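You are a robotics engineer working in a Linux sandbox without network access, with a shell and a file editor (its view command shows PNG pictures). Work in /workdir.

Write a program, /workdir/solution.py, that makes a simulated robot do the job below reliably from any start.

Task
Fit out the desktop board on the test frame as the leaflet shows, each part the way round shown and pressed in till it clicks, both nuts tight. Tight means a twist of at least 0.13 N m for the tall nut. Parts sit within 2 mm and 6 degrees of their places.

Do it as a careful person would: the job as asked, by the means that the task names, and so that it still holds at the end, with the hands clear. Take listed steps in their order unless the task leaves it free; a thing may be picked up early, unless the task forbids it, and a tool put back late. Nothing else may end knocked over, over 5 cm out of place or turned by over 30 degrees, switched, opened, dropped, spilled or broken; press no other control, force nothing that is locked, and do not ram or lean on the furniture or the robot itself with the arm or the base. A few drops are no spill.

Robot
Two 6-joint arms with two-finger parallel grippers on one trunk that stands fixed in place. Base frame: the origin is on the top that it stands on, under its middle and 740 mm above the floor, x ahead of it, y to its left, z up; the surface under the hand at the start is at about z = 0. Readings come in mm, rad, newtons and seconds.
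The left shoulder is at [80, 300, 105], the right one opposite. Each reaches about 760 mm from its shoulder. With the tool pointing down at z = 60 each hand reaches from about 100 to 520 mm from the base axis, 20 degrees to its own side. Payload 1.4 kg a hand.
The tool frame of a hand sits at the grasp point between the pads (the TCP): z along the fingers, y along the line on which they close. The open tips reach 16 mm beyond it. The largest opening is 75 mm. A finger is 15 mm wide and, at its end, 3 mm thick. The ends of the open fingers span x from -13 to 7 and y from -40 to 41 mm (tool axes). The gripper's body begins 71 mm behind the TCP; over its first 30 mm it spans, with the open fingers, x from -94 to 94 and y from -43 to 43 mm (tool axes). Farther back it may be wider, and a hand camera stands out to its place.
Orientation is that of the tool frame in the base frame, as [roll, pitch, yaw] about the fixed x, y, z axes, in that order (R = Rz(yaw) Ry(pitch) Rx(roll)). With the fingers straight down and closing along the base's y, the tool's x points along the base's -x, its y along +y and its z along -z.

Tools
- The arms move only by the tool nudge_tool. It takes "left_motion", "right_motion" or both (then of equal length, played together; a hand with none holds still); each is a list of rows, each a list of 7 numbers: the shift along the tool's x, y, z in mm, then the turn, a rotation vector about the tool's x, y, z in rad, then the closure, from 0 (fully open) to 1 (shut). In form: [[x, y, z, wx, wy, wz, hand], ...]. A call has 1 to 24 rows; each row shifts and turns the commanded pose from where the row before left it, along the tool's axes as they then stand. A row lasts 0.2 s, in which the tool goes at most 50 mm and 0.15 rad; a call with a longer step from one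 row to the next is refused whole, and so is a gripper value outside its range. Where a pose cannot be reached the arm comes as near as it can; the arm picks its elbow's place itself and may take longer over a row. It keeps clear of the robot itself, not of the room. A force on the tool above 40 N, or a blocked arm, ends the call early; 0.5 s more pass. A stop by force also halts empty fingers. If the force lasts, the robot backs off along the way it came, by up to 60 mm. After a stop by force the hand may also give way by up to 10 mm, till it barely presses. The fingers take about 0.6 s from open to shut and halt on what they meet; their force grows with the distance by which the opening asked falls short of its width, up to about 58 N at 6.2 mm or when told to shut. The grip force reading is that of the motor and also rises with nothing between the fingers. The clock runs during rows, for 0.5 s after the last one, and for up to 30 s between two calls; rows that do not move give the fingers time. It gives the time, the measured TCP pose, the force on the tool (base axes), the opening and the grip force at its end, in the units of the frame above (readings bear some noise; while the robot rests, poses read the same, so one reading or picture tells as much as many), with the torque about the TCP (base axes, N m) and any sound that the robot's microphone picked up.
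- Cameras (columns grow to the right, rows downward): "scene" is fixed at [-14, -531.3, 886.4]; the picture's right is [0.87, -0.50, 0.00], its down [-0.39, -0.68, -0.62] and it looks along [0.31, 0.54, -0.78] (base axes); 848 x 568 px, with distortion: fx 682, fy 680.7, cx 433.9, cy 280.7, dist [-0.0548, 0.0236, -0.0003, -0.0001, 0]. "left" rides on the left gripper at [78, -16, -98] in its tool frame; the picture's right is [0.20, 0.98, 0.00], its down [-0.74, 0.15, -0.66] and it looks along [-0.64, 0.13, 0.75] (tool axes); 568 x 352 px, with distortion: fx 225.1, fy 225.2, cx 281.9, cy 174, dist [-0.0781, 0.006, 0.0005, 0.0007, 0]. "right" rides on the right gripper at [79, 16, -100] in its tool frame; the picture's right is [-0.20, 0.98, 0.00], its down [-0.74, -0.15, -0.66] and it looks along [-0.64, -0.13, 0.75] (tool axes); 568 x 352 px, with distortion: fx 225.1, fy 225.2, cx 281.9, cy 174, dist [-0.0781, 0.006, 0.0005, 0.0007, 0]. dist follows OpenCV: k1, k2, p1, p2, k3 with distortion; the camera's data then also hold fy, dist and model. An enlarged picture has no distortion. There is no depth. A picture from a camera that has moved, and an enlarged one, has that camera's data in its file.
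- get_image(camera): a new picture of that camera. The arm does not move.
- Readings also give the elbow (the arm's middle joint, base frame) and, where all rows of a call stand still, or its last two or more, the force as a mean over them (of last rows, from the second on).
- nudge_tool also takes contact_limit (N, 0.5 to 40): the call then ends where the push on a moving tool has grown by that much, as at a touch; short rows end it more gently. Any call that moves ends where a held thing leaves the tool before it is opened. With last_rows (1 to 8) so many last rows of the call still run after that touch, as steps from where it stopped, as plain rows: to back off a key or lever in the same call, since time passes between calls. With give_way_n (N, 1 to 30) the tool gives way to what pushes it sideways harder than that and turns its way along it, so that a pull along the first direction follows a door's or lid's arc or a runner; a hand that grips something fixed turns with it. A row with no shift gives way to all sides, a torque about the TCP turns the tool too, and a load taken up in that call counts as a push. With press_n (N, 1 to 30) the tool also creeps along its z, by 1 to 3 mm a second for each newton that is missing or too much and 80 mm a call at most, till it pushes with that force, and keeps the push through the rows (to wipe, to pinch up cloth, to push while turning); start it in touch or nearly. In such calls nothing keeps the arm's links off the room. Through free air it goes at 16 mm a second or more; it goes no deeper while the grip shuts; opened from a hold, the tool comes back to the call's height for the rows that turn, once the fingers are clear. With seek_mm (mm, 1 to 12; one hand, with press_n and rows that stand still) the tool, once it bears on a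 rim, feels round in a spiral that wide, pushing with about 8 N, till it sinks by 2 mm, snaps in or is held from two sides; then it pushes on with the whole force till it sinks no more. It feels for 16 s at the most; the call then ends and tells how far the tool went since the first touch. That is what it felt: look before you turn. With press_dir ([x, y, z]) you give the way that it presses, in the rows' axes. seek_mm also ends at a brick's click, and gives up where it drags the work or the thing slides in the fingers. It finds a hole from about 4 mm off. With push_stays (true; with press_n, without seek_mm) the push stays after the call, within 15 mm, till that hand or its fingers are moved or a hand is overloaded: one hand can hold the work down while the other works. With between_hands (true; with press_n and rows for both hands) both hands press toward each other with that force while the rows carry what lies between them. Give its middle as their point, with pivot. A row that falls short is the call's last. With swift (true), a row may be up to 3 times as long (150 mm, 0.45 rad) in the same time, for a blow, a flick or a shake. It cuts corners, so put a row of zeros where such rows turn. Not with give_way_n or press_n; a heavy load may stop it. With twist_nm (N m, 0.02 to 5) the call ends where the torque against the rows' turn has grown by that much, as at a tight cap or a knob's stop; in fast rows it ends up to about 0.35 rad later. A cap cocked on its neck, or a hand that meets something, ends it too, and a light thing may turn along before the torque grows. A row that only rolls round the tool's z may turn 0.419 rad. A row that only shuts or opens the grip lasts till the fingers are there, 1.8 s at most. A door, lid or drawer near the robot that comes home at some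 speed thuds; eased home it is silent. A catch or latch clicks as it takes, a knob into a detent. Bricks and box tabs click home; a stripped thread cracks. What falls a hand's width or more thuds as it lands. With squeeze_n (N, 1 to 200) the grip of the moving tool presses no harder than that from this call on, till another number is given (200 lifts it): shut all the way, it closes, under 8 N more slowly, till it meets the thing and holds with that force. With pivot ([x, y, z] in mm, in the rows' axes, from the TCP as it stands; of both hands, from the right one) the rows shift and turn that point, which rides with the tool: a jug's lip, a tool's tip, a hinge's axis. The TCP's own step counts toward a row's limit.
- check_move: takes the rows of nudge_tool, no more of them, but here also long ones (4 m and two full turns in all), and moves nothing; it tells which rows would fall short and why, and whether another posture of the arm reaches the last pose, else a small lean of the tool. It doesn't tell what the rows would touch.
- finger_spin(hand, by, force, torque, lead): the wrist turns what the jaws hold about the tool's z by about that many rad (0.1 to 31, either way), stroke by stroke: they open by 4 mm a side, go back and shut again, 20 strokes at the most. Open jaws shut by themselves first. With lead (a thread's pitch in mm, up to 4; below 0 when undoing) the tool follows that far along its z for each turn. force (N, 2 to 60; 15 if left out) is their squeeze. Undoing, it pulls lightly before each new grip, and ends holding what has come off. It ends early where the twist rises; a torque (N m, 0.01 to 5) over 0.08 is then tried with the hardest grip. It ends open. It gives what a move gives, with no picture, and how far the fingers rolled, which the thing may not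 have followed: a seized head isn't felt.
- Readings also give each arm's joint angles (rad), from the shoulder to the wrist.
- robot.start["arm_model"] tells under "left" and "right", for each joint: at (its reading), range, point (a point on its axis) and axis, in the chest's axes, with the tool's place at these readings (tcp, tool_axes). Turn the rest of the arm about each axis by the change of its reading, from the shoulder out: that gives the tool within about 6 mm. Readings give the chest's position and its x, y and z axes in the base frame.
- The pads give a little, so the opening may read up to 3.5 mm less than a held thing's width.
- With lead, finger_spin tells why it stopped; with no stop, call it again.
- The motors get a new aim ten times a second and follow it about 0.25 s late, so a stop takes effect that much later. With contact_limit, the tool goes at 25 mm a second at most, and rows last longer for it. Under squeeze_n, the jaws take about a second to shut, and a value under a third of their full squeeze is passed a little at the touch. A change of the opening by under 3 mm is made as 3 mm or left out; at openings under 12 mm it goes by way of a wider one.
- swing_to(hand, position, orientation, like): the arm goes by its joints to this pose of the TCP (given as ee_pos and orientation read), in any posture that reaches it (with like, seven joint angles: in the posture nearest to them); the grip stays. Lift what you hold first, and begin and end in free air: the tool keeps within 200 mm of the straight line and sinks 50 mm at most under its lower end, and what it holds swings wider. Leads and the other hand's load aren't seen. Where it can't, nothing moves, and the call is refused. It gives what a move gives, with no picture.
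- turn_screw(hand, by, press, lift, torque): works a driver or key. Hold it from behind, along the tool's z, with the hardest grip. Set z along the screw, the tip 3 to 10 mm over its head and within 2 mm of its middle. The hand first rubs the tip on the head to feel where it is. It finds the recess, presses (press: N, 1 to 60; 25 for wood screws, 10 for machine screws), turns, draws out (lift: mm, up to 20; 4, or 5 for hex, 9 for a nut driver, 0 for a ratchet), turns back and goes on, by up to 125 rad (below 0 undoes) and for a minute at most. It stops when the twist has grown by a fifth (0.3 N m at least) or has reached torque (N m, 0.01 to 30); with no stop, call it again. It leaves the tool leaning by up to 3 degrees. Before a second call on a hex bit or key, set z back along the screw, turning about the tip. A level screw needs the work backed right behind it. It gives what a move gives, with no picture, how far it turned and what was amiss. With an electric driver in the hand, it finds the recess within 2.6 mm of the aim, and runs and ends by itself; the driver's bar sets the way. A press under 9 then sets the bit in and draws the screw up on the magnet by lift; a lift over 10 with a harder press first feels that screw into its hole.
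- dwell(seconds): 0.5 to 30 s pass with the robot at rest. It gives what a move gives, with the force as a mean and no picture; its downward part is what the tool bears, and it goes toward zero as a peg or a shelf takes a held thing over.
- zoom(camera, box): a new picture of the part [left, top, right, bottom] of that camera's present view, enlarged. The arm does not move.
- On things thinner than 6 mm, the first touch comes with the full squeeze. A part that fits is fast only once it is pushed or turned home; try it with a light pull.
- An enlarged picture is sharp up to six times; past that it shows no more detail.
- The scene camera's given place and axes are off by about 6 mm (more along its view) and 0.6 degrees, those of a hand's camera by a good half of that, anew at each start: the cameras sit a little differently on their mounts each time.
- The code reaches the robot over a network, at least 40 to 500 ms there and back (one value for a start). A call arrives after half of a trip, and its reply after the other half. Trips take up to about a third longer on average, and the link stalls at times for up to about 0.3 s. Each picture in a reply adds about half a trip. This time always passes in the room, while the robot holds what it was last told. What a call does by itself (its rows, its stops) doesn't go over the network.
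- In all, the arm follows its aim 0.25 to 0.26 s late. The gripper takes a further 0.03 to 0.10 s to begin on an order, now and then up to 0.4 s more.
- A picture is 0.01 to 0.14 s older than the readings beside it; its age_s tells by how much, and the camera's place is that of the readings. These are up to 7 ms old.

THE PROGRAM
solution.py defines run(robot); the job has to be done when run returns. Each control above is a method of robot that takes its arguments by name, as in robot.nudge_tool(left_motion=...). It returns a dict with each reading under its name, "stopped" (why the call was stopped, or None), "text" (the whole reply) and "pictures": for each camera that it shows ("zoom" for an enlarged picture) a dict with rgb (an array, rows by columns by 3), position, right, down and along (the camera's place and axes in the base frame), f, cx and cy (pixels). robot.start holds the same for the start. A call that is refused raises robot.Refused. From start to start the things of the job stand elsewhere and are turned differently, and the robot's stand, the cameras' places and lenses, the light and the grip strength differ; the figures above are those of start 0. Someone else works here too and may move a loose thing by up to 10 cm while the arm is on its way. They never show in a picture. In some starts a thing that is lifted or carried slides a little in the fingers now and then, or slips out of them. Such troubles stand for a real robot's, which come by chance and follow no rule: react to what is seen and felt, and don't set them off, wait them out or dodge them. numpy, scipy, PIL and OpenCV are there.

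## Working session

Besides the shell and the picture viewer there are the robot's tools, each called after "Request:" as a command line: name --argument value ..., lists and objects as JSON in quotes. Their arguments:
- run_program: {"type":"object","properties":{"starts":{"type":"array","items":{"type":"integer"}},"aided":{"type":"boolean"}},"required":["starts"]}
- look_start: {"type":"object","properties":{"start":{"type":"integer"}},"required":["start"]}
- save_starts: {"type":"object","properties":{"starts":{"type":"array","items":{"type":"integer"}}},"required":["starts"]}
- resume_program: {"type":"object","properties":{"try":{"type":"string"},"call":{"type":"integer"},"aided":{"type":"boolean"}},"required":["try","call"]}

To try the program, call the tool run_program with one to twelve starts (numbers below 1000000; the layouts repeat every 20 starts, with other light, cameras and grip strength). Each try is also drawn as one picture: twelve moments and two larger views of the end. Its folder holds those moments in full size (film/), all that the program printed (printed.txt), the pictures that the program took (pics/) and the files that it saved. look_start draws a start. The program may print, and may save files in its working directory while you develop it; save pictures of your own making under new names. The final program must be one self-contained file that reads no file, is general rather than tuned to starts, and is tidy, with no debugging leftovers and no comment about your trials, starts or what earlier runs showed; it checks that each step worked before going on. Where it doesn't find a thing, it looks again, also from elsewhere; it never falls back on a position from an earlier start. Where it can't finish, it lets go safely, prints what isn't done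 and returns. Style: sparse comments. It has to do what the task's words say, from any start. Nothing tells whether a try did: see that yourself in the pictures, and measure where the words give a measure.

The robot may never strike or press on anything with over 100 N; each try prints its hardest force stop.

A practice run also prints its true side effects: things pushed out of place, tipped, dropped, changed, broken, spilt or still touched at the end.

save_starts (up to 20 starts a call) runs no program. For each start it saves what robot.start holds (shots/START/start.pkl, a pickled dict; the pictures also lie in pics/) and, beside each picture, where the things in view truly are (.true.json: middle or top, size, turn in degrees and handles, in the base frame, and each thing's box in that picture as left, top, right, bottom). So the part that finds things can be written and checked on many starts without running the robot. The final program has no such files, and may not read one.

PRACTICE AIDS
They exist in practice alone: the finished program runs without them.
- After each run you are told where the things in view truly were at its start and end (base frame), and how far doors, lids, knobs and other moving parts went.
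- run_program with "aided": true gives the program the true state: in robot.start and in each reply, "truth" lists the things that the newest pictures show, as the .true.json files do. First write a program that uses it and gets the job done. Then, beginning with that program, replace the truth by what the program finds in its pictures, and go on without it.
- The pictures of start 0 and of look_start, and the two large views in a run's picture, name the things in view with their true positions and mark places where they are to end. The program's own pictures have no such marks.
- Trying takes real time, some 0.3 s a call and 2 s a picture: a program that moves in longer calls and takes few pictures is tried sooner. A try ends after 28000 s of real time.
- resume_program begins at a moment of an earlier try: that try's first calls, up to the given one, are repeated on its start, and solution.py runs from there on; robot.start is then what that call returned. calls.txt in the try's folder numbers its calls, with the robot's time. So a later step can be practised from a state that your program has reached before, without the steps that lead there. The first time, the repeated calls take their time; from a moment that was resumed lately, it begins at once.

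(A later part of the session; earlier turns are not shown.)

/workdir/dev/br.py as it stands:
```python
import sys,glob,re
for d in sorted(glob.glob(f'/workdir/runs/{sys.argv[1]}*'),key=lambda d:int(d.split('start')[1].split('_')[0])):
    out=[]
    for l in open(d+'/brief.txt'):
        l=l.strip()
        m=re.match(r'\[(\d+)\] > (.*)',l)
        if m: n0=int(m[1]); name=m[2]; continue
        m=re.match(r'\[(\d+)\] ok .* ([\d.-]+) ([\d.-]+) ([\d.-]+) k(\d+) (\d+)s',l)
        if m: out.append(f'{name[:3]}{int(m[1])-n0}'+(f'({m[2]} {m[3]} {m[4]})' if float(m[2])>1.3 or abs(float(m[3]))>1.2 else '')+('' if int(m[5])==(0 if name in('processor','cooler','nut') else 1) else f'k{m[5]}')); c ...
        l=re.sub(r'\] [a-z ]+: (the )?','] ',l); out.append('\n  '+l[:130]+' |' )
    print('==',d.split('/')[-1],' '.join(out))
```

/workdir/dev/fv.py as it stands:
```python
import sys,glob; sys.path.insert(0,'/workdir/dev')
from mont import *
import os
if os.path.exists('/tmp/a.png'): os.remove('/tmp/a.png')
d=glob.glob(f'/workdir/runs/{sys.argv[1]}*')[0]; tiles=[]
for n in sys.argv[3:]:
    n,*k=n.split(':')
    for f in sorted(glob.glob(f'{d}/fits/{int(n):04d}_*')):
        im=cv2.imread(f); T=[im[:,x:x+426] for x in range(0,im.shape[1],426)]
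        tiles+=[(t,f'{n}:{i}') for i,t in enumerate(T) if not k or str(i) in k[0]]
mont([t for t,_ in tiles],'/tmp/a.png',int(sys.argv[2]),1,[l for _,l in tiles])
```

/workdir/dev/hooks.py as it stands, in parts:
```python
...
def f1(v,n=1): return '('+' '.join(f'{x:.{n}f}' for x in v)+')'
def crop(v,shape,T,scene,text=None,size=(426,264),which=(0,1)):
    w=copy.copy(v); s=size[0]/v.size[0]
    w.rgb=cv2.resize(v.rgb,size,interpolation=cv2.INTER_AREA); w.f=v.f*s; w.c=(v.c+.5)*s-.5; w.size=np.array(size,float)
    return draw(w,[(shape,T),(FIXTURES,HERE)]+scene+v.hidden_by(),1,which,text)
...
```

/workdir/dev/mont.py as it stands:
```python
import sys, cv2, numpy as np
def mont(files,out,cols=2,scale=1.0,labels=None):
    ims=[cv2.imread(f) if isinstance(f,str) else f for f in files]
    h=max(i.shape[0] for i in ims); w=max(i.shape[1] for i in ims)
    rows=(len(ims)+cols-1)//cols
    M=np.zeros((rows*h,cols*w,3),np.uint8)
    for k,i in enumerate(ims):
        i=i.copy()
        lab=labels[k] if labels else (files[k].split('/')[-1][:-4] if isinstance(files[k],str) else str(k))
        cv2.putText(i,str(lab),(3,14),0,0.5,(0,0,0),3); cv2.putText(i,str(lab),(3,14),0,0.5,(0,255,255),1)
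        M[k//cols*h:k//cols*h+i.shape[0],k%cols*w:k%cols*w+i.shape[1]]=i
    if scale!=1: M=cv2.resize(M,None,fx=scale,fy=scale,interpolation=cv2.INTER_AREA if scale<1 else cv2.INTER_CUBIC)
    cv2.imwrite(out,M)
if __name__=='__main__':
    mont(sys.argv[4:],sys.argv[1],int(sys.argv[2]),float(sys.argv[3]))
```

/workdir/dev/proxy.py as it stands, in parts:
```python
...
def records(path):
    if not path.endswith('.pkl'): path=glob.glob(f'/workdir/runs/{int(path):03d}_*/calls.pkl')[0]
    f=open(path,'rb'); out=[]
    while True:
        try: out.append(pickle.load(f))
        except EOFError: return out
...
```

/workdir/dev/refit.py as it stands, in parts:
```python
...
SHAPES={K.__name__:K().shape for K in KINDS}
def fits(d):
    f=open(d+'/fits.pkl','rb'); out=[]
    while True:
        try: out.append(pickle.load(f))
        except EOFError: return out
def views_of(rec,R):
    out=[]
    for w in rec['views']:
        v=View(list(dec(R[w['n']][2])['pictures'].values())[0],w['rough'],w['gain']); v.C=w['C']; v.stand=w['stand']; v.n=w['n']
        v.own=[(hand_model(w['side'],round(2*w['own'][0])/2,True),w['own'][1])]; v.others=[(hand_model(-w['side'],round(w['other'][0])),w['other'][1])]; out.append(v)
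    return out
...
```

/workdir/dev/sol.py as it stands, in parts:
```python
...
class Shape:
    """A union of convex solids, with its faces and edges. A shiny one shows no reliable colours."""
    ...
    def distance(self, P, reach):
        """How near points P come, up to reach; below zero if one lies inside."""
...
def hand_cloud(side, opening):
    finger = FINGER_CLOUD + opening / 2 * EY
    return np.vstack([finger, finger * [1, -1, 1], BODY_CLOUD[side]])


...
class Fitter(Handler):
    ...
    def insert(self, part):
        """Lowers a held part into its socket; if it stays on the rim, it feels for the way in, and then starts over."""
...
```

Request:
run_program --starts '[41,42,43,44,45,46,52,56,57,59]'

```text
start 41: the program ran to its end; ended at 2392 s after 1491 calls; force stops 12, the hardest at 52 N; side effects: none; picture: runs/026_start41/film.png
truly, at the start (base frame, mm): desktop processor middle [260.0, 75.0, 18.0], turned -90.0 degrees; finned cooler middle [440.0, 100.0, 25.0], turned -90.0 degrees; tall nut middle [220.0, 311.0, 7.0], turned -54.0 degrees; tall nut middle [188.0, 219.0, 7.0], turned 172.0 degrees; cooler fan middle [444.0, 190.0, 16.0], turned -177.0 degrees; red memory stick middle [370.0, 150.0, 24.0], turned -90.0 degrees; red memory stick middle [320.0, 150.0, 24.0], turned -90.0 degrees; graphics card middle [209.0, -41.0, 16.0], turned -80.0 degrees; red test card middle [413.0, -350.0, 36.0], turned -90.0 degrees; power module middle [190.0, -359.0, 11.0], turned -180.0 degrees; beeper middle [317.0, -293.0, 14.0], turned 85.0 degrees; yellow boot stick middle [285.0, -415.0, 32.0], turned -90.0 degrees; rumpled work t-shirt middle [592.0, -307.0, 44.0], its own corners (two of the hem, then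 the upper outer ends) [[498.0, -315.0, 3.0], [602.0, -289.0, 2.0], [511.0, -436.0, 12.0], [523.0, -248.0, 1.0]], the middle of its top edge [702.0, -339.0, 5.0], 12% lying open; test frame middle [355.0, -100.0, 29.0], turned -90.0 degrees; green work board middle [345.0, -100.0, 11.0], turned -90.0 degrees; desktop leaflet middle [625.0, 140.0, 133.0], turned -87.0 degrees
truly, at the end (base frame, mm): finned cooler middle [364.0, -119.0, 55.0], turned -90.0 degrees; tall nut middle [364.0, -79.0, 63.0], turned 143.0 degrees; cooler fan middle [364.0, -119.0, 76.0], turned 90.0 degrees; red memory stick middle [310.0, -125.0, 49.0], turned -90.0 degrees; red memory stick middle [285.0, -125.0, 48.0], turned -90.0 degrees; graphics card middle [362.0, -41.0, 66.0], turned -90.0 degrees; red test card middle [392.0, -12.0, 60.0], turned -90.0 degrees; power module middle [386.0, -191.0, 51.0], turned -90.0 degrees; beeper middle [424.0, -75.0, 44.0], turned -90.0 degrees; yellow boot stick middle [424.0, -139.0, 57.0], turned -90.0 degrees; folded work t-shirt middle [394.0, -689.0, 29.0], turned -89.0 degrees; rumpled work t-shirt middle [592.0, -307.0, 44.0], its own corners (two of the hem, then the upper outer ends) [[498.0, -315.0, 3.0], [602.0, -289.0, 2.0], [511.0, -436.0, 12.0], [523.0, -248.0, 1.0]], the middle of its top edge [702.0, -339.0, 5.0], 12% lying open; folded work t-shirt middle [411.0, -684.0, 9.0], turned -91.0 degrees; test frame middle [356.0, -101.0, 29.0], turned -90.0 degrees; green work board middle [345.0, -100.0, 11.0], turned -90.0 degrees; desktop leaflet middle [625.0, 140.0, 133.0], turned -87.0 degrees
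calls 1491 t 2392 cpu 392 undone []

start 42: the program ran to its end; ended at 2076 s after 1206 calls; force stops 0; side effects: none; picture: runs/026_start42/film.png
truly, at the start (base frame, mm): desktop processor middle [260.0, 75.0, 18.0], turned -90.0 degrees; finned cooler middle [448.0, 117.0, 25.0], turned 152.0 degrees; tall nut middle [229.0, 280.0, 13.0], turned 157.0 degrees; tall nut middle [199.0, 205.0, 12.0], turned -168.0 degrees; cooler fan middle [440.0, 215.0, 16.0], turned -90.0 degrees; red memory stick middle [370.0, 150.0, 24.0], turned -90.0 degrees; red memory stick middle [320.0, 150.0, 24.0], turned -90.0 degrees; graphics card middle [252.0, -286.0, 16.0], turned -179.0 degrees; red test card middle [413.0, -350.0, 36.0], turned -90.0 degrees; power module middle [202.0, -447.0, 13.0], turned 180.0 degrees; beeper middle [452.0, -382.0, 14.0], turned 36.0 degrees; yellow boot stick middle [285.0, -415.0, 32.0], turned -90.0 degrees; rumpled work t-shirt middle [592.0, -307.0, 44.0], its own corners (two of the hem, then the upper outer ends) [[498.0, -315.0, 3.0], [602.0, -289.0, 2.0], [511.0, -436.0, 12.0], [523.0, -248.0, 1.0]], the middle of its top edge [702.0, -339.0, 5.0], 12% lying open; test frame middle [355.0, -100.0, 29.0], turned -90.0 degrees; green work board middle [345.0, -100.0, 11.0], turned -90.0 degrees; desktop leaflet middle [631.0, 71.0, 133.0], turned -91.0 degrees
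truly, at the end (base frame, mm): finned cooler middle [363.0, -119.0, 55.0], turned 90.0 degrees; tall nut middle [363.0, -78.0, 63.0], turned 145.0 degrees; cooler fan middle [363.0, -119.0, 76.0], turned -90.0 degrees; red memory stick middle [309.0, -124.0, 48.0], turned -90.0 degrees; red memory stick middle [284.0, -124.0, 48.0], turned -90.0 degrees; graphics card middle [361.0, -41.0, 66.0], turned -90.0 degrees; red test card middle [391.0, -12.0, 60.0], turned -90.0 degrees; power module middle [385.0, -191.0, 51.0], turned -90.0 degrees; yellow boot stick middle [423.0, -138.0, 57.0], turned 90.0 degrees; folded work t-shirt middle [394.0, -689.0, 29.0], turned -89.0 degrees; rumpled work t-shirt middle [592.0, -307.0, 44.0], its own corners (two of the hem, then the upper outer ends) [[498.0, -315.0, 3.0], [602.0, -289.0, 2.0], [511.0, -436.0, 12.0], [523.0, -248.0, 1.0]], the middle of its top edge [702.0, -339.0, 5.0], 12% lying open; folded work t-shirt middle [411.0, -684.0, 9.0], turned -91.0 degrees; test frame middle [355.0, -100.0, 29.0], turned -90.0 degrees; green work board middle [345.0, -100.0, 11.0], turned -90.0 degrees
calls 1206 t 2076 cpu 327 undone []

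start 43: the program ran to its end; ended at 2761 s after 1367 calls; force stops 0; side effects: none; picture: runs/026_start43/film.png
truly, at the start (base frame, mm): desktop processor middle [260.0, 275.0, 18.0], turned -90.0 degrees; finned cooler middle [420.0, 296.0, 25.0], turned 87.0 degrees; tall nut middle [312.0, 501.0, 7.0], turned -47.0 degrees; tall nut middle [192.0, 244.0, 7.0], turned 166.0 degrees; cooler fan middle [467.0, 447.0, 16.0], turned 92.0 degrees; red memory stick middle [370.0, 350.0, 24.0], turned -90.0 degrees; red memory stick middle [320.0, 350.0, 24.0], turned -90.0 degrees; graphics card middle [221.0, -97.0, 15.0], turned -85.0 degrees; red test card middle [413.0, -150.0, 36.0], turned -90.0 degrees; power module middle [205.0, -200.0, 14.0], turned 173.0 degrees; beeper middle [197.0, 75.0, 10.0], turned -149.0 degrees; yellow boot stick middle [285.0, -215.0, 32.0], turned -90.0 degrees; desktop leaflet middle [614.0, 296.0, 133.0], turned -90.0 degrees; folded work t-shirt middle [394.0, -489.0, 29.0], turned -89.0 degrees; folded work t-shirt middle [411.0, -484.0, 9.0], turned -91.0 degrees; test frame middle [355.0, 100.0, 29.0], turned -90.0 degrees
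truly, at the end (base frame, mm): desktop processor middle [364.0, 83.0, 36.0], turned -90.0 degrees; finned cooler middle [364.0, 82.0, 55.0], turned 90.0 degrees; tall nut middle [363.0, 43.0, 63.0], turned 30.0 degrees; tall nut middle [363.0, 123.0, 63.0], turned 65.0 degrees; cooler fan middle [364.0, 82.0, 76.0], turned -90.0 degrees; red memory stick middle [309.0, 77.0, 48.0], turned -90.0 degrees; red memory stick middle [284.0, 77.0, 48.0], turned -90.0 degrees; graphics card middle [362.0, 160.0, 66.0], turned -90.0 degrees; red test card middle [391.0, 190.0, 60.0], turned -90.0 degrees; power module middle [385.0, 11.0, 51.0], turned -90.0 degrees; beeper middle [423.0, 126.0, 44.0], turned -89.0 degrees; yellow boot stick middle [423.0, 63.0, 57.0], turned -91.0 degrees; folded work t-shirt middle [394.0, -489.0, 29.0], turned -89.0 degrees; folded work t-shirt middle [411.0, -484.0, 9.0], turned -91.0 degrees; desktop leaflet middle [614.0, 296.0, 133.0], turned -90.0 degrees; test frame middle [355.0, 101.0, 29.0], turned -90.0 degrees
calls 1367 t 2761 cpu 393 undone []

start 44: the program ran to its end; ended at 1827 s after 1139 calls; force stops 0; side effects: none; picture: runs/026_start44/film.png
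truly, at the start (base frame, mm): desktop processor middle [210.0, 125.0, 18.0], turned -90.0 degrees; finned cooler middle [390.0, 150.0, 25.0], turned -90.0 degrees; tall nut middle [127.0, 165.0, 7.0], turned 141.0 degrees; tall nut middle [174.0, 231.0, 15.0], turned 96.0 degrees; cooler fan middle [390.0, 265.0, 16.0], turned -90.0 degrees; red memory stick middle [320.0, 200.0, 24.0], turned -90.0 degrees; red memory stick middle [270.0, 200.0, 24.0], turned -90.0 degrees; graphics card middle [174.0, -274.0, 16.0], turned -96.0 degrees; red test card middle [363.0, -300.0, 36.0], turned -90.0 degrees; power module middle [270.0, -361.0, 14.0], turned 18.0 degrees; beeper middle [325.0, -414.0, 14.0], turned -78.0 degrees; yellow boot stick middle [235.0, -365.0, 32.0], turned -90.0 degrees; rumpled work t-shirt middle [542.0, -257.0, 44.0], its own corners (two of the hem, then the upper outer ends) [[448.0, -265.0, 3.0], [552.0, -239.0, 2.0], [461.0, -386.0, 12.0], [473.0, -198.0, 1.0]], the middle of its top edge [652.0, -289.0, 5.0], 12% lying open; desktop leaflet middle [554.0, 165.0, 133.0], turned -92.0 degrees; test frame middle [305.0, -50.0, 29.0], turned -90.0 degrees; green work board middle [295.0, -50.0, 11.0], turned -90.0 degrees
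truly, at the end (base frame, mm): finned cooler middle [313.0, -69.0, 55.0], turned -90.0 degrees; tall nut middle [313.0, -28.0, 63.0], turned -119.0 degrees; cooler fan middle [313.0, -69.0, 76.0], turned 180.0 degrees; red memory stick middle [259.0, -74.0, 49.0], turned -90.0 degrees; red memory stick middle [234.0, -74.0, 48.0], turned -90.0 degrees; graphics card middle [311.0, 9.0, 66.0], turned -90.0 degrees; red test card middle [341.0, 39.0, 60.0], turned -90.0 degrees; power module middle [335.0, -140.0, 51.0], turned -90.0 degrees; beeper middle [373.0, -25.0, 44.0], turned -91.0 degrees; yellow boot stick middle [373.0, -88.0, 57.0], turned 90.0 degrees; folded work t-shirt middle [344.0, -639.0, 29.0], turned -89.0 degrees; folded work t-shirt middle [361.0, -634.0, 9.0], turned -91.0 degrees; rumpled work t-shirt middle [542.0, -257.0, 44.0], its own corners (two of the hem, then the upper outer ends) [[448.0, -265.0, 3.0], [552.0, -239.0, 2.0], [461.0, -386.0, 12.0], [473.0, -198.0, 1.0]], the middle of its top edge [652.0, -289.0, 5.0], 12% lying open; desktop leaflet middle [554.0, 165.0, 133.0], turned -92.0 degrees; test frame middle [305.0, -50.0, 29.0], turned -90.0 degrees
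calls 1139 t 1827 cpu 358 undone []

start 45: the program ran to its end; ended at 2906 s after 1663 calls; force stops 4, the hardest at 47 N; side effects: none; picture: runs/026_start45/film.png
truly, at the start (base frame, mm): desktop processor middle [260.0, 225.0, 18.0], turned -90.0 degrees; finned cooler middle [440.0, 250.0, 25.0], turned -90.0 degrees; tall nut middle [302.0, 409.0, 15.0], turned 76.0 degrees; tall nut middle [204.0, 223.0, 13.0], turned 131.0 degrees; cooler fan middle [454.0, 400.0, 16.0], turned -124.0 degrees; red memory stick middle [370.0, 300.0, 24.0], turned -90.0 degrees; red memory stick middle [320.0, 300.0, 24.0], turned -90.0 degrees; graphics card middle [217.0, -65.0, 16.0], turned 82.0 degrees; red test card middle [413.0, -200.0, 36.0], turned -90.0 degrees; power module middle [292.0, -108.0, 14.0], turned -18.0 degrees; beeper middle [191.0, 24.0, 6.0], turned -165.0 degrees; yellow boot stick middle [285.0, -265.0, 32.0], turned -90.0 degrees; desktop leaflet middle [627.0, 196.0, 133.0], turned -87.0 degrees; rumpled work t-shirt middle [592.0, -157.0, 44.0], its own corners (two of the hem, then the upper outer ends) [[498.0, -165.0, 3.0], [602.0, -139.0, 2.0], [511.0, -286.0, 12.0], [523.0, -98.0, 1.0]], the middle of its top edge [702.0, -189.0, 5.0], 12% lying open; folded work t-shirt middle [394.0, -539.0, 29.0], turned -89.0 degrees; folded work t-shirt middle [411.0, -534.0, 9.0], turned -91.0 degrees
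truly, at the end (base frame, mm): finned cooler middle [325.0, 74.0, 55.0], turned -92.0 degrees; tall nut middle [323.0, 34.0, 63.0], turned -44.0 degrees; tall nut middle [325.0, 114.0, 63.0], turned -96.0 degrees; cooler fan middle [325.0, 74.0, 76.0], turned 89.0 degrees; red memory stick middle [243.0, 71.0, 50.0], turned -92.0 degrees; red memory stick middle [270.0, 70.0, 48.0], turned -92.0 degrees; graphics card middle [325.0, 152.0, 66.0], turned -91.0 degrees; red test card middle [249.0, -132.0, 18.0], turned 89.0 degrees; power module middle [344.0, 2.0, 51.0], turned -91.0 degrees; beeper middle [385.0, 116.0, 44.0], turned 89.0 degrees; yellow boot stick middle [384.0, 53.0, 57.0], turned -92.0 degrees; folded work t-shirt middle [394.0, -539.0, 29.0], turned -89.0 degrees; folded work t-shirt middle [411.0, -534.0, 9.0], turned -91.0 degrees; green work board middle [307.0, 93.0, 11.0], turned -91.0 degrees; test frame middle [317.0, 93.0, 29.0], turned -91.0 degrees; desktop leaflet middle [627.0, 196.0, 133.0], turned -87.0 degrees
calls 1663 t 2906 cpu 720 undone ['fan', 'test']

start 46: the program ran to its end; ended at 2278 s after 1173 calls; force stops 2, the hardest at 40 N; side effects: none; picture: runs/026_start46/film.png
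truly, at the start (base frame, mm): desktop processor middle [260.0, 75.0, 18.0], turned -90.0 degrees; finned cooler middle [456.0, 120.0, 25.0], turned 51.0 degrees; tall nut middle [223.0, -44.0, 15.0], turned -129.0 degrees; tall nut middle [232.0, 277.0, 14.0], turned 91.0 degrees; cooler fan middle [457.0, 246.0, 16.0], turned -180.0 degrees; red memory stick middle [370.0, 150.0, 24.0], turned -90.0 degrees; red memory stick middle [320.0, 150.0, 24.0], turned -90.0 degrees; graphics card middle [294.0, -296.0, 15.0], turned 1.0 degrees; red test card middle [413.0, -350.0, 36.0], turned -90.0 degrees; power module middle [217.0, -415.0, 14.0], turned 148.0 degrees; beeper middle [223.0, -491.0, 6.0], turned 28.0 degrees; yellow boot stick middle [285.0, -415.0, 32.0], turned -90.0 degrees; rumpled work t-shirt middle [592.0, -307.0, 44.0], its own corners (two of the hem, then the upper outer ends) [[498.0, -315.0, 3.0], [602.0, -289.0, 2.0], [511.0, -436.0, 12.0], [523.0, -248.0, 1.0]], the middle of its top edge [702.0, -339.0, 5.0], 12% lying open; test frame middle [355.0, -100.0, 29.0], turned -90.0 degrees; green work board middle [345.0, -100.0, 11.0], turned -90.0 degrees; desktop leaflet middle [632.0, 71.0, 133.0], turned -92.0 degrees
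truly, at the end (base frame, mm): finned cooler middle [364.0, -119.0, 55.0], turned -90.0 degrees; tall nut middle [363.0, -78.0, 63.0], turned 139.0 degrees; tall nut middle [363.0, -158.0, 63.0], turned -164.0 degrees; cooler fan middle [364.0, -119.0, 76.0], turned -180.0 degrees; red memory stick middle [309.0, -124.0, 48.0], turned -90.0 degrees; red memory stick middle [284.0, -125.0, 48.0], turned -90.0 degrees; graphics card middle [361.0, -41.0, 66.0], turned -90.0 degrees; red test card middle [391.0, -11.0, 60.0], turned -90.0 degrees; power module middle [385.0, -190.0, 51.0], turned -90.0 degrees; beeper middle [423.0, -75.0, 44.0], turned 92.0 degrees; yellow boot stick middle [423.0, -138.0, 57.0], turned -90.0 degrees; folded work t-shirt middle [394.0, -689.0, 29.0], turned -89.0 degrees; rumpled work t-shirt middle [592.0, -307.0, 44.0], its own corners (two of the hem, then the upper outer ends) [[498.0, -315.0, 3.0], [602.0, -289.0, 2.0], [511.0, -436.0, 12.0], [523.0, -248.0, 1.0]], the middle of its top edge [702.0, -339.0, 5.0], 12% lying open; folded work t-shirt middle [411.0, -684.0, 9.0], turned -91.0 degrees; test frame middle [355.0, -100.0, 29.0], turned -90.0 degrees; green work board middle [345.0, -100.0, 11.0], turned -90.0 degrees
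calls 1173 t 2278 cpu 319 undone []

start 52: the program ran to its end; ended at 2040 s after 1530 calls; force stops 0; side effects: none; picture: runs/026_start52/film.png
truly, at the start (base frame, mm): desktop processor middle [260.0, 125.0, 18.0], turned -90.0 degrees; finned cooler middle [457.0, 133.0, 25.0], turned 85.0 degrees; tall nut middle [210.0, -27.0, 15.0], turned 178.0 degrees; tall nut middle [231.0, 307.0, 15.0], turned 143.0 degrees; cooler fan middle [460.0, 288.0, 16.0], turned -169.0 degrees; red memory stick middle [370.0, 200.0, 24.0], turned -90.0 degrees; red memory stick middle [320.0, 200.0, 24.0], turned -90.0 degrees; graphics card middle [196.0, -344.0, 15.0], turned -177.0 degrees; red test card middle [413.0, -300.0, 36.0], turned -90.0 degrees; power module middle [270.0, -218.0, 14.0], turned 79.0 degrees; beeper middle [194.0, -55.0, 10.0], turned 157.0 degrees; yellow boot stick middle [285.0, -365.0, 32.0], turned -90.0 degrees; rumpled work t-shirt middle [592.0, -257.0, 44.0], its own corners (two of the hem, then the upper outer ends) [[498.0, -265.0, 3.0], [602.0, -239.0, 2.0], [511.0, -386.0, 12.0], [523.0, -198.0, 1.0]], the middle of its top edge [702.0, -289.0, 5.0], 12% lying open; test frame middle [355.0, -50.0, 29.0], turned -90.0 degrees; green work board middle [345.0, -50.0, 11.0], turned -90.0 degrees; desktop leaflet middle [609.0, 86.0, 133.0], turned -91.0 degrees
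truly, at the end (base frame, mm): desktop processor middle [344.0, -318.0, 10.0], turned 121.0 degrees; finned cooler middle [364.0, -68.0, 55.0], turned 90.0 degrees; graphics card middle [362.0, 9.0, 66.0], turned -90.0 degrees; red test card middle [391.0, 39.0, 60.0], turned -89.0 degrees; power module middle [386.0, -140.0, 51.0], turned -90.0 degrees; yellow boot stick middle [423.0, -88.0, 57.0], turned 90.0 degrees; folded work t-shirt middle [394.0, -639.0, 29.0], turned -89.0 degrees; folded work t-shirt middle [411.0, -634.0, 9.0], turned -91.0 degrees; rumpled work t-shirt middle [592.0, -257.0, 44.0], its own corners (two of the hem, then the upper outer ends) [[498.0, -265.0, 3.0], [602.0, -239.0, 2.0], [511.0, -386.0, 12.0], [523.0, -198.0, 1.0]], the middle of its top edge [702.0, -289.0, 5.0], 12% lying open; test frame middle [355.0, -50.0, 29.0], turned -90.0 degrees
calls 1530 t 2040 cpu 375 undone ['proc']

start 56: the program ran to its end; ended at 2353 s after 1266 calls; force stops 0; side effects: none; picture: runs/026_start56/film.png
truly, at the start (base frame, mm): desktop processor middle [210.0, 125.0, 18.0], turned -90.0 degrees; finned cooler middle [390.0, 150.0, 25.0], turned -90.0 degrees; tall nut middle [150.0, 325.0, 12.0], turned 155.0 degrees; cooler fan middle [381.0, 298.0, 16.0], turned 97.0 degrees; red memory stick middle [320.0, 200.0, 24.0], turned -90.0 degrees; red memory stick middle [270.0, 200.0, 24.0], turned -90.0 degrees; graphics card middle [219.0, -221.0, 14.0], turned 159.0 degrees; red test card middle [363.0, -300.0, 36.0], turned -90.0 degrees; power module middle [321.0, -335.0, 14.0], turned 89.0 degrees; beeper middle [144.0, -21.0, 6.0], turned -60.0 degrees; yellow boot stick middle [235.0,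 -365.0, 32.0], turned -90.0 degrees; rumpled work t-shirt middle [542.0, -257.0, 44.0], its own corners (two of the hem, then the upper outer ends) [[448.0, -265.0, 3.0], [552.0, -239.0, 2.0], [461.0, -386.0, 12.0], [473.0, -198.0, 1.0]], the middle of its top edge [652.0, -289.0, 5.0], 12% lying open; desktop leaflet middle [575.0, 193.0, 133.0], turned -87.0 degrees; test frame middle [305.0, -50.0, 29.0], turned -90.0 degrees; green work board middle [295.0, -50.0, 11.0], turned -90.0 degrees; folded work t-shirt middle [361.0, -634.0, 9.0], turned -91.0 degrees
truly, at the end (base frame, mm): finned cooler middle [314.0, -69.0, 55.0], turned -90.0 degrees; tall nut middle [313.0, -29.0, 63.0], turned -12.0 degrees; tall nut middle [313.0, -109.0, 63.0], turned -124.0 degrees; cooler fan middle [314.0, -69.0, 76.0], turned 90.0 degrees; red memory stick middle [260.0, -75.0, 48.0], turned -90.0 degrees; red memory stick middle [235.0, -75.0, 48.0], turned -90.0 degrees; graphics card middle [311.0, 9.0, 66.0], turned -90.0 degrees; red test card middle [341.0, 38.0, 60.0], turned -90.0 degrees; power module middle [335.0, -141.0, 51.0], turned -90.0 degrees; beeper middle [373.0, -25.0, 44.0], turned 90.0 degrees; yellow boot stick middle [373.0, -88.0, 57.0], turned 90.0 degrees; folded work t-shirt middle [344.0, -639.0, 29.0], turned -89.0 degrees; folded work t-shirt middle [361.0, -634.0, 9.0], turned -91.0 degrees; rumpled work t-shirt middle [542.0, -257.0, 44.0], its own corners (two of the hem, then the upper outer ends) [[448.0, -265.0, 3.0], [552.0, -239.0, 2.0], [461.0, -386.0, 12.0], [473.0, -198.0, 1.0]], the middle of its top edge [652.0, -289.0, 5.0], 12% lying open; desktop leaflet middle [575.0, 193.0, 133.0], turned -87.0 degrees; test frame middle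 [305.0, -51.0, 29.0], turned -90.0 degrees
calls 1266 t 2353 cpu 348 undone []

start 57: the program ran to its end; ended at 1810 s after 1063 calls; force stops 0; side effects: none; picture: runs/026_start57/film.png
truly, at the start (base frame, mm): finned cooler middle [408.0, 119.0, 25.0], turned 178.0 degrees; tall nut middle [165.0, 254.0, 15.0], turned -172.0 degrees; tall nut middle [358.0, 320.0, 15.0], turned 127.0 degrees; cooler fan middle [423.0, 242.0, 16.0], turned 163.0 degrees; red memory stick middle [320.0, 200.0, 24.0], turned -90.0 degrees; red memory stick middle [270.0, 200.0, 24.0], turned -90.0 degrees; graphics card middle [260.0, -325.0, 18.0], turned 72.0 degrees; red test card middle [363.0, -300.0, 36.0], turned -90.0 degrees; power module middle [348.0, -410.0, 14.0], turned 79.0 degrees; beeper middle [175.0, -207.0, 14.0], turned 1.0 degrees; yellow boot stick middle [235.0, -365.0, 32.0], turned -90.0 degrees; rumpled work t-shirt middle [542.0, -257.0, 44.0], its own corners (two of the hem, then the upper outer ends) [[448.0, -265.0, 3.0], [552.0, -239.0, 2.0], [461.0, -386.0, 12.0], [473.0, -198.0, 1.0]], the middle of its top edge [652.0, -289.0, 5.0], 12% lying open; desktop leaflet middle [573.0, 160.0, 133.0], turned -88.0 degrees; test frame middle [305.0, -50.0, 29.0], turned -90.0 degrees; green work board middle [295.0, -50.0, 11.0], turned -90.0 degrees; folded work t-shirt middle [361.0, -634.0, 9.0], turned -91.0 degrees
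truly, at the end (base frame, mm): finned cooler middle [313.0, -69.0, 55.0], turned 90.0 degrees; tall nut middle [312.0, -29.0, 63.0], turned 82.0 degrees; cooler fan middle [313.0, -69.0, 76.0], turned 0.0 degrees; graphics card middle [311.0, 9.0, 66.0], turned -90.0 degrees; red test card middle [340.0, 38.0, 60.0], turned -90.0 degrees; power module middle [334.0, -141.0, 51.0], turned -90.0 degrees; beeper middle [103.0, -248.0, 6.0], turned 167.0 degrees; yellow boot stick middle [372.0, -88.0, 57.0], turned 90.0 degrees; folded work t-shirt middle [344.0, -639.0, 29.0], turned -89.0 degrees; folded work t-shirt middle [361.0, -634.0, 9.0], turned -91.0 degrees; rumpled work t-shirt middle [542.0, -257.0, 44.0], its own corners (two of the hem, then the upper outer ends) [[448.0, -265.0, 3.0], [552.0, -239.0, 2.0], [461.0, -386.0, 12.0], [473.0, -198.0, 1.0]], the middle of its top edge [652.0, -289.0, 5.0], 12% lying open; desktop leaflet middle [573.0, 160.0, 133.0], turned -88.0 degrees; test frame middle [304.0, -51.0, 29.0], turned -90.0 degrees
calls 1063 t 1810 cpu 375 undone ['beep']

start 59: the program ran to its end; ended at 2546 s after 1429 calls; force stops 0; side effects: none; picture: runs/026_start59/film.png
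truly, at the start (base frame, mm): desktop processor middle [260.0, 175.0, 18.0], turned -90.0 degrees; finned cooler middle [455.0, 207.0, 25.0], turned -173.0 degrees; tall nut middle [275.0, 396.0, 7.0], turned -45.0 degrees; tall nut middle [330.0, 386.0, 12.0], turned 67.0 degrees; cooler fan middle [440.0, 315.0, 16.0], turned -90.0 degrees; red memory stick middle [370.0, 250.0, 24.0], turned -90.0 degrees; red memory stick middle [320.0, 250.0, 24.0], turned -90.0 degrees; graphics card middle [278.0, -173.0, 20.0], turned -69.0 degrees; red test card middle [413.0, -250.0, 36.0], turned -90.0 degrees; power module middle [453.0, -301.0, 27.0], turned -118.0 degrees; yellow boot stick middle [285.0, -315.0, 32.0], turned -90.0 degrees; rumpled work t-shirt middle [592.0, -207.0, 44.0], its own corners (two of the hem, then the upper outer ends) [[498.0, -215.0, 3.0], [602.0, -189.0, 2.0], [511.0, -336.0, 12.0], [523.0, -148.0, 1.0]], the middle of its top edge [702.0, -239.0, 5.0], 12% lying open; desktop leaflet middle [636.0, 221.0, 133.0], turned -90.0 degrees; folded work t-shirt middle [394.0, -589.0, 29.0], turned -89.0 degrees; folded work t-shirt middle [411.0, -584.0, 9.0], turned -91.0 degrees; test frame middle [355.0, 0.0, 29.0], turned -90.0 degrees
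truly, at the end (base frame, mm): finned cooler middle [364.0, -19.0, 55.0], turned 90.0 degrees; red memory stick middle [309.0, -24.0, 49.0], turned -90.0 degrees; graphics card middle [362.0, 59.0, 66.0], turned -90.0 degrees; red test card middle [391.0, 89.0, 60.0], turned -90.0 degrees; power module middle [385.0, -90.0, 51.0], turned -90.0 degrees; yellow boot stick middle [423.0, -38.0, 57.0], turned -90.0 degrees; folded work t-shirt middle [394.0, -589.0, 29.0], turned -89.0 degrees; folded work t-shirt middle [411.0, -584.0, 9.0], turned -91.0 degrees; rumpled work t-shirt middle [592.0, -207.0, 44.0], its own corners (two of the hem, then the upper outer ends) [[498.0, -215.0, 3.0], [602.0, -189.0, 2.0], [511.0, -336.0, 12.0], [523.0, -148.0, 1.0]], the middle of its top edge [702.0, -239.0, 5.0], 12% lying open; desktop leaflet middle [636.0, 221.0, 133.0], turned -90.0 degrees
calls 1429 t 2546 cpu 440 undone []
```

```bash
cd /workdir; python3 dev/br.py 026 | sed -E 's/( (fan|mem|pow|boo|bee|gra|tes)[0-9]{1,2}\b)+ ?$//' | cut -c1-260
```

```text
== 026_start41 pro68 coo60 nut174 nut158
  [758] memory stick does not go home | 
  [910] memory stick does not go home | mem382(0.2 1.7 1.7) mem90 pow89 boo50 bee97 gra77 tes44(1.4 -0.2 1.2) fan11 mem12(0.3 1.7 1.2)
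  [1491] The board is fitted out. |
== 026_start42 pro53 coo60 nut180 nut168
  [926] beeper has to be gripped anew | bee83 gra85 tes38(1.4 -0.2 1.1) fan11 mem11 mem11 pow11(0.6 1.5 1.7)
  [1206] The board is fitted out. |
== 026_start43 pro77 coo41 nut195 nut175
  [1064] beeper has shifted in the fingers | bee230
  [1367] The board is fitted out. |
== 026_start44 pro43 coo55 nut178 nut147
  [835] beeper is not where it was | 
  [867] left arm cannot go straight there | bee76 gra91 tes54(1.4 -0.2 0.9) fan11 mem11(0.3 1.6 0.6)
  [1139] The board is fitted out. |
== 026_start45 pro88 coo45 nut176 nut290 fan47 mem89 mem97(0.3 1.9 0.8)
  [1020] right arm cannot go straight there | 
  [1044] beeper has shifted in the fingers | bee112
  [1246] test card is not seen at its socket | 
  [1259] test card is not seen at its socket | 
  [1272] test card is not seen at its socket | 
  [1285] test card is not seen at its socket | 
  [1285] FAILED the test card could not be fitted | 
  [1402] fan is not to be found | 
  [1428] fan is not where it was | 
  [1557] fan is not to be found | 
  [1663] fan is not to be found | 
  [1663] CAP |
== 026_start46 pro43 coo40 nut169 nut163 fan80 mem103(0.3 1.4 0.6) mem101(0.3 1.9 1.2) pow79 boo45 bee83 gra80 tes38(1.5 -0.1 1.2)
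  [1173] The board is fitted out. |
== 026_start52 
  [181] processor does not enter its socket | 
  [267] processor does not enter its socket | 
  [353] processor does not enter its socket | 
  [424] processor does not enter its socket | 
  [425] FAILED the processor could not be fitted | coo78 nut166 nut163 fan57 mem163 mem85(0.4 1.9 1.0)
  [1530] Not done: processor. |
== 026_start56 pro43 coo55 nut195 nut169 fan57 mem101 mem110
  [966] beeper is not between the fingers | bee101
  [1266] The board is fitted out. |
== 026_start57 pro43 coo50 nut184 nut146 fan52 mem59 mem88(0.3 1.7 0.4)
  [823] beeper is not between the fingers | 
  [842] no hand can pick the beeper up | 
  [847] no hand can pick the beeper up | 
  [851] no hand can pick the beeper up | 
  [851] FAILED the beeper could not be fitted | gra74 tes38(1.4 -0.2 1.2)
  [1026] no hand can pick the beeper up | 
  [1030] no hand can pick the beeper up | 
  [1034] no hand can pick the beeper up | 
  [1039] no hand can pick the beeper up | 
  [1039] FAILED the beeper could not be fitted |
  [1063] Not done: beeper. |
== 026_start59 pro47 coo45 nut172 
  [400] left arm cannot go straight there | nut250 fan82 mem79(0.2 2.2 0.8) mem93(0.3 1.5 0.6) pow39 boo56 bee275 
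  [1206] fingers do not shut on the graphics card | gra86 tes58 fan11 mem11(0.4 1.7 0.3) mem11(0.2 1.9 0.8)
  [1429] The board is fitted out. |
```

```bash
cd /workdir; python3 dev/lg.py 026_start52 60 200 | cut -c1-170
```

```text
62 inspect processor e0.70 c0.68 t0.70 at (-94.5 175.4 -14.4) z (-0.01 0.00 1.00)
62 plan processor 2.2 ['r tip(0 0 -0) z(0.0 0.3 -1.0) w37.5']
62 -- grasp processor | r jaws 53.0 | e0.85 a0.77 c0.7 | e0.88 a0.76 c0.7 | r jaws 37.0 G10 | r jaws 36.2 G50 | e0.86 c0.6
73 plan processor 0.1 ['r tip(0 -0 -0) z(0.0 0.3 -1.0) w37.5']
73 -- hover processor
75 e0.85 a0.00 c0.71 seat(-0.9 -1.3 27.1 -0.1 0.1 -0.5)
80 e0.79 a0.84 c0.60 seat(-1.1 -4.3 27.7 -0.7 0.5 -0.4)
85 e0.79 a0.81 c0.58 seat(0.3 0.4 7.9 0.7 -0.7 -0.0)
90 e0.79 a0.79 c0.58 seat(-0.2 0.2 5.4 0.1 0.1 0.0)
95 e0.86 a0.78 c0.60 seat(-0.3 0.2 3.3 0.1 0.1 0.0)
100 e0.86 a0.78 c0.58 seat(-0.3 0.2 3.3 0.1 0.0 0.0)
105 e0.82 a0.78 c0.60 seat(0.5 0.8 3.4 0.1 0.1 0.0)
110 e0.79 a0.80 c0.60 seat(-0.7 0.5 6.1 -0.0 0.2 0.1)
115 e0.78 a0.79 c0.58 seat(-0.3 0.8 5.6 0.0 0.1 0.1)
120 e0.80 a0.79 c0.58 seat(-0.5 0.5 5.8 -0.0 0.1 0.1)
125 e0.82 a0.76 c0.60 seat(-0.7 0.4 3.3 0.0 -0.1 0.1)
130 e0.82 a0.76 c0.57 seat(-0.7 0.4 3.3 0.1 -0.1 0.1)
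135 e0.78 a0.78 c0.58 seat(-0.4 0.6 4.2 0.1 -0.0 0.1)
140 e0.80 a0.79 c0.60 seat(-0.8 0.0 5.4 -0.1 0.2 0.1)
145 e0.79 a0.79 c0.59 seat(0.6 -0.4 5.2 -0.2 -0.3 0.0)
150 e0.84 a0.77 c0.58 seat(0.9 -0.2 3.5 -0.0 -0.5 0.0)
155 e0.84 a0.77 c0.59 seat(0.9 -0.2 3.5 -0.0 -0.5 0.0)
160 e0.78 a0.77 c0.60 seat(1.3 0.1 3.9 0.0 -0.5 0.0)
165 e0.79 a0.80 c0.56 seat(0.2 -0.6 6.6 -0.4 0.0 -0.0)
170 e0.78 a0.79 c0.58 seat(-0.5 -0.2 5.7 0.1 0.1 -0.0)
175 e0.85 a0.77 c0.59 seat(-0.5 -0.3 3.3 0.1 0.0 -0.0)
180 e0.86 a0.78 c0.59 seat(-0.5 -0.3 3.3 0.2 -0.0 -0.1)
181 ## processor: the processor does not enter its socket
181 -- withdraw 
183 e0.83 a0.00 c0.64 seat(0.4 0.3 32.0 -0.0 0.0 -0.1)
183 plan processor 1.2 ['r tip(0 1 -1) z(0.0 0.3 -1.0) w37.5']
183 -- hover processor
186 e0.87 a0.00 c0.69 seat(-1.0 0.2 26.1 0.1 0.1 -0.3)
191 e0.83 a0.82 c0.64 seat(-1.1 -1.1 26.6 -0.3 0.3 -0.1)
196 e0.81 a0.80 c0.63 seat(0.8 0.2 7.9 0.0 0.1 -0.1)
```

```bash
cd /workdir; python3 dev/fv.py 026_start52 2 100:13 && python3 - <<'E'
import sys; sys.path.insert(0,'/workdir/dev')
from refit import *
d='/workdir/runs/026_start52'; R=records(d+'/calls.pkl'); F=[r for r in fits(d) if r['n']==100][0]; V=views_of(F,R)
ims=[]
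for v in V[1::2]:
    ims.append((np.clip(v.rgb[...,::-1],0,1)*255).astype(np.uint8))
    ims.append(crop(v,SHAPES['Processor'],F['T'],[],size=(568,352)))
mont(ims,'/tmp/a.png',2,1)
for n in range(88,104):
    name,k,rep=R[n]
    if name=='nudge_tool': print(n,len(k['right_motion']),np.sum(k['right_motion'],0)[:3].round(1),rep['right_ee_pos'],rep['right_force'])
E
```

```text
91 5 [1.2 0.1 3.8] [361.7, -63.2, 53.7] [4.1, 1.5, 9.0]
96 2 [0.6 0.  1.8] [361.7, -63.4, 53.3] [2.9, 1.1, 13.2]
101 3 [-1.6 -0.1 -5. ] [362.6, -62.6, 54.0] [-1.6, -1.0, -0.5]
```

View /tmp/a.png

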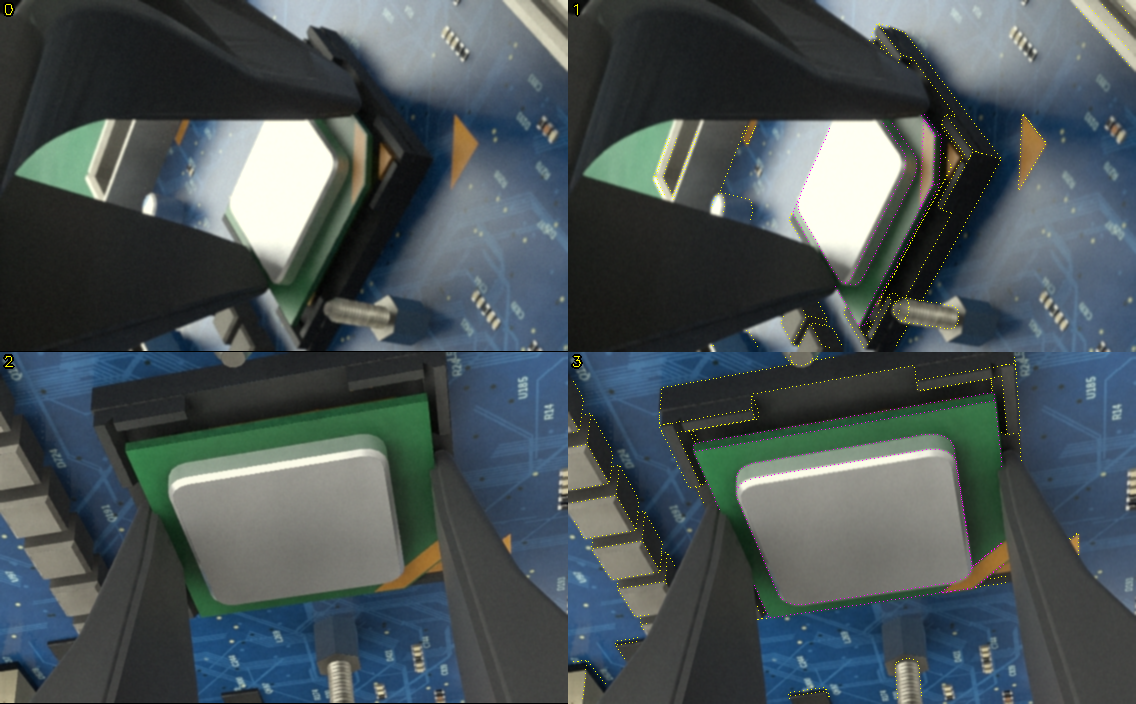

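```bash
cd /workdir; cat > /tmp/v8.py <<'E'
import sys,re; sys.path.insert(0,'/workdir/dev')
from refit import *
for d in sorted(glob.glob('/workdir/runs/02[456]_start*')):
    F=[r for r in fits(d) if r['part']=='Processor' and r['held'] and len(r['views'])==4]
    if not F: continue
    R=records(d+'/calls.pkl'); r=min(F,key=lambda r:r['T'][2,3]); v=[v for v in r['views'] if v['stand']==r['held']][0]; tool=v['C']@v['own'][1]; G=inv(r['T'])@tool
    P=app(tool,hand_cloud(v['side'],v['own'][0])); rep=[x[2] for x in R[:r['n']+1] if x[0]=='nudge_tool'][-1]
    sock=Shape(BOARD.solids); 
    print(d[-11:],r['held'][0],f"h{r['T'][2,3]-4:.1f} tip",f1(app(G,[-1,0,TIP])),'z',f1(G[:3,2],2),'x',f1(G[:3,0],1),f"low{P[:,2].min()-4:.1f} clr{BOARD.distance(P,9):.1f} F{rep[r['held']+'_force'][2]:.0f}")
E
python3 /tmp/v8.py
```

```text
024_start11 r h1.9 tip (0.9 -0.0 -1.0) z (-0.00 0.01 -1.00) x (-1.0 -0.0 0.0) low0.6 clr0.6 F1
024_start16 r h1.8 tip (0.8 -0.3 1.0) z (0.00 0.02 -1.00) x (-1.0 0.0 -0.0) low2.6 clr2.6 F3
024_start19 r h1.4 tip (0.2 -0.2 -1.0) z (-0.01 -0.00 -1.00) x (-0.0 -1.0 0.0) low0.4 clr0.4 F3
/024_start2 r h0.6 tip (1.5 -0.1 -1.1) z (-0.00 0.00 -1.00) x (-1.0 0.0 0.0) low-0.5 clr-0.5 F4
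/024_start6 r h1.9 tip (-0.7 0.0 -0.1) z (-0.00 0.02 -1.00) x (-1.0 0.0 0.0) low1.5 clr1.5 F1
/024_start7 r h2.0 tip (0.9 -0.1 -0.3) z (0.00 -0.00 -1.00) x (-1.0 -0.0 -0.0) low1.5 clr1.5 F1
/024_start8 r h0.2 tip (0.6 -0.0 -0.4) z (-0.01 0.01 -1.00) x (-1.0 0.0 0.0) low-0.3 clr-0.3 F1
/024_start9 r h1.4 tip (-1.1 -0.1 -0.5) z (-0.00 0.01 -1.00) x (-1.0 0.0 0.0) low0.6 clr0.6 F-0
025_start20 l h3.0 tip (-0.2 -0.9 -0.0) z (-0.01 -0.26 -0.97) x (-0.0 1.0 -0.3) low1.0 clr1.0 F2
025_start21 r h2.0 tip (-0.5 -0.2 -1.6) z (0.00 0.01 -1.00) x (-1.0 0.0 -0.0) low0.3 clr0.3 F2
025_start24 r h2.0 tip (-0.7 -0.0 -0.8) z (-0.00 0.02 -1.00) x (-1.0 0.0 0.0) low0.9 clr0.9 F1
025_start30 l h2.3 tip (-0.2 -1.1 -0.6) z (-0.00 -0.26 -0.97) x (-0.0 1.0 -0.3) low-0.2 clr-0.2 F5
025_start32 r h2.5 tip (0.4 0.0 -0.6) z (0.01 0.26 -0.97) x (0.0 -1.0 -0.3) low-0.0 clr-0.0 F4
025_start33 r h2.0 tip (1.8 -0.3 -2.2) z (-0.00 0.01 -1.00) x (-1.0 0.0 0.0) low-0.4 clr-0.4 F5
025_start34 r h1.1 tip (-2.2 -0.1 -0.4) z (0.00 0.02 -1.00) x (-1.0 0.0 -0.0) low0.2 clr0.2 F2
025_start35 l h2.7 tip (-0.4 -0.2 -3.0) z (-0.00 0.00 -1.00) x (-1.0 -0.0 0.0) low-0.4 clr-0.4 F4
025_start37 r h2.3 tip (1.0 -0.3 0.4) z (0.00 0.01 -1.00) x (-1.0 -0.0 -0.0) low2.5 clr2.5 F1
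025_start38 l h2.0 tip (1.1 -0.1 -2.0) z (-0.00 0.00 -1.00) x (-1.0 0.0 0.0) low-0.1 clr-0.1 F2
026_start41 r h1.4 tip (0.4 -0.0 0.3) z (0.01 0.00 -1.00) x (-1.0 0.0 -0.0) low1.6 clr1.6 F2
026_start42 r h2.6 tip (1.2 -0.0 1.8) z (0.01 0.00 -1.00) x (-1.0 0.0 -0.0) low4.3 clr4.1 F-1
026_start43 l h1.4 tip (-0.4 0.5 -0.9) z (-0.00 0.01 -1.00) x (0.0 1.0 0.0) low0.3 clr0.3 F3
026_start44 r h1.6 tip (1.0 -0.2 -0.3) z (0.00 0.00 -1.00) x (-1.0 0.0 -0.0) low1.2 clr1.2 F3
026_start45 l h0.3 tip (-0.3 0.8 0.6) z (-0.00 0.00 -1.00) x (-0.0 1.0 0.0) low0.9 clr0.9 F3
026_start46 r h2.0 tip (-0.6 0.2 0.7) z (0.01 0.00 -1.00) x (-1.0 0.0 -0.0) low2.7 clr2.3 F1
026_start52 r h3.3 tip (0.2 1.5 -1.4) z (0.00 0.27 -0.96) x (0.0 -1.0 -0.3) low-0.1 clr-0.1 F8
026_start56 r h2.3 tip (0.4 -0.2 1.1) z (0.00 0.00 -1.00) x (-1.0 0.0 -0.0) low3.3 clr2.6 F1
026_start57 r h2.2 tip (1.8 -0.3 1.5) z (0.01 0.00 -1.00) x (-1.0 0.0 -0.0) low3.7 clr3.7 F1
026_start59 l h1.6 tip (-0.2 -0.2 0.1) z (-0.00 -0.26 -0.97) x (-0.0 1.0 -0.3) low-0.1 clr-0.1 F3
```

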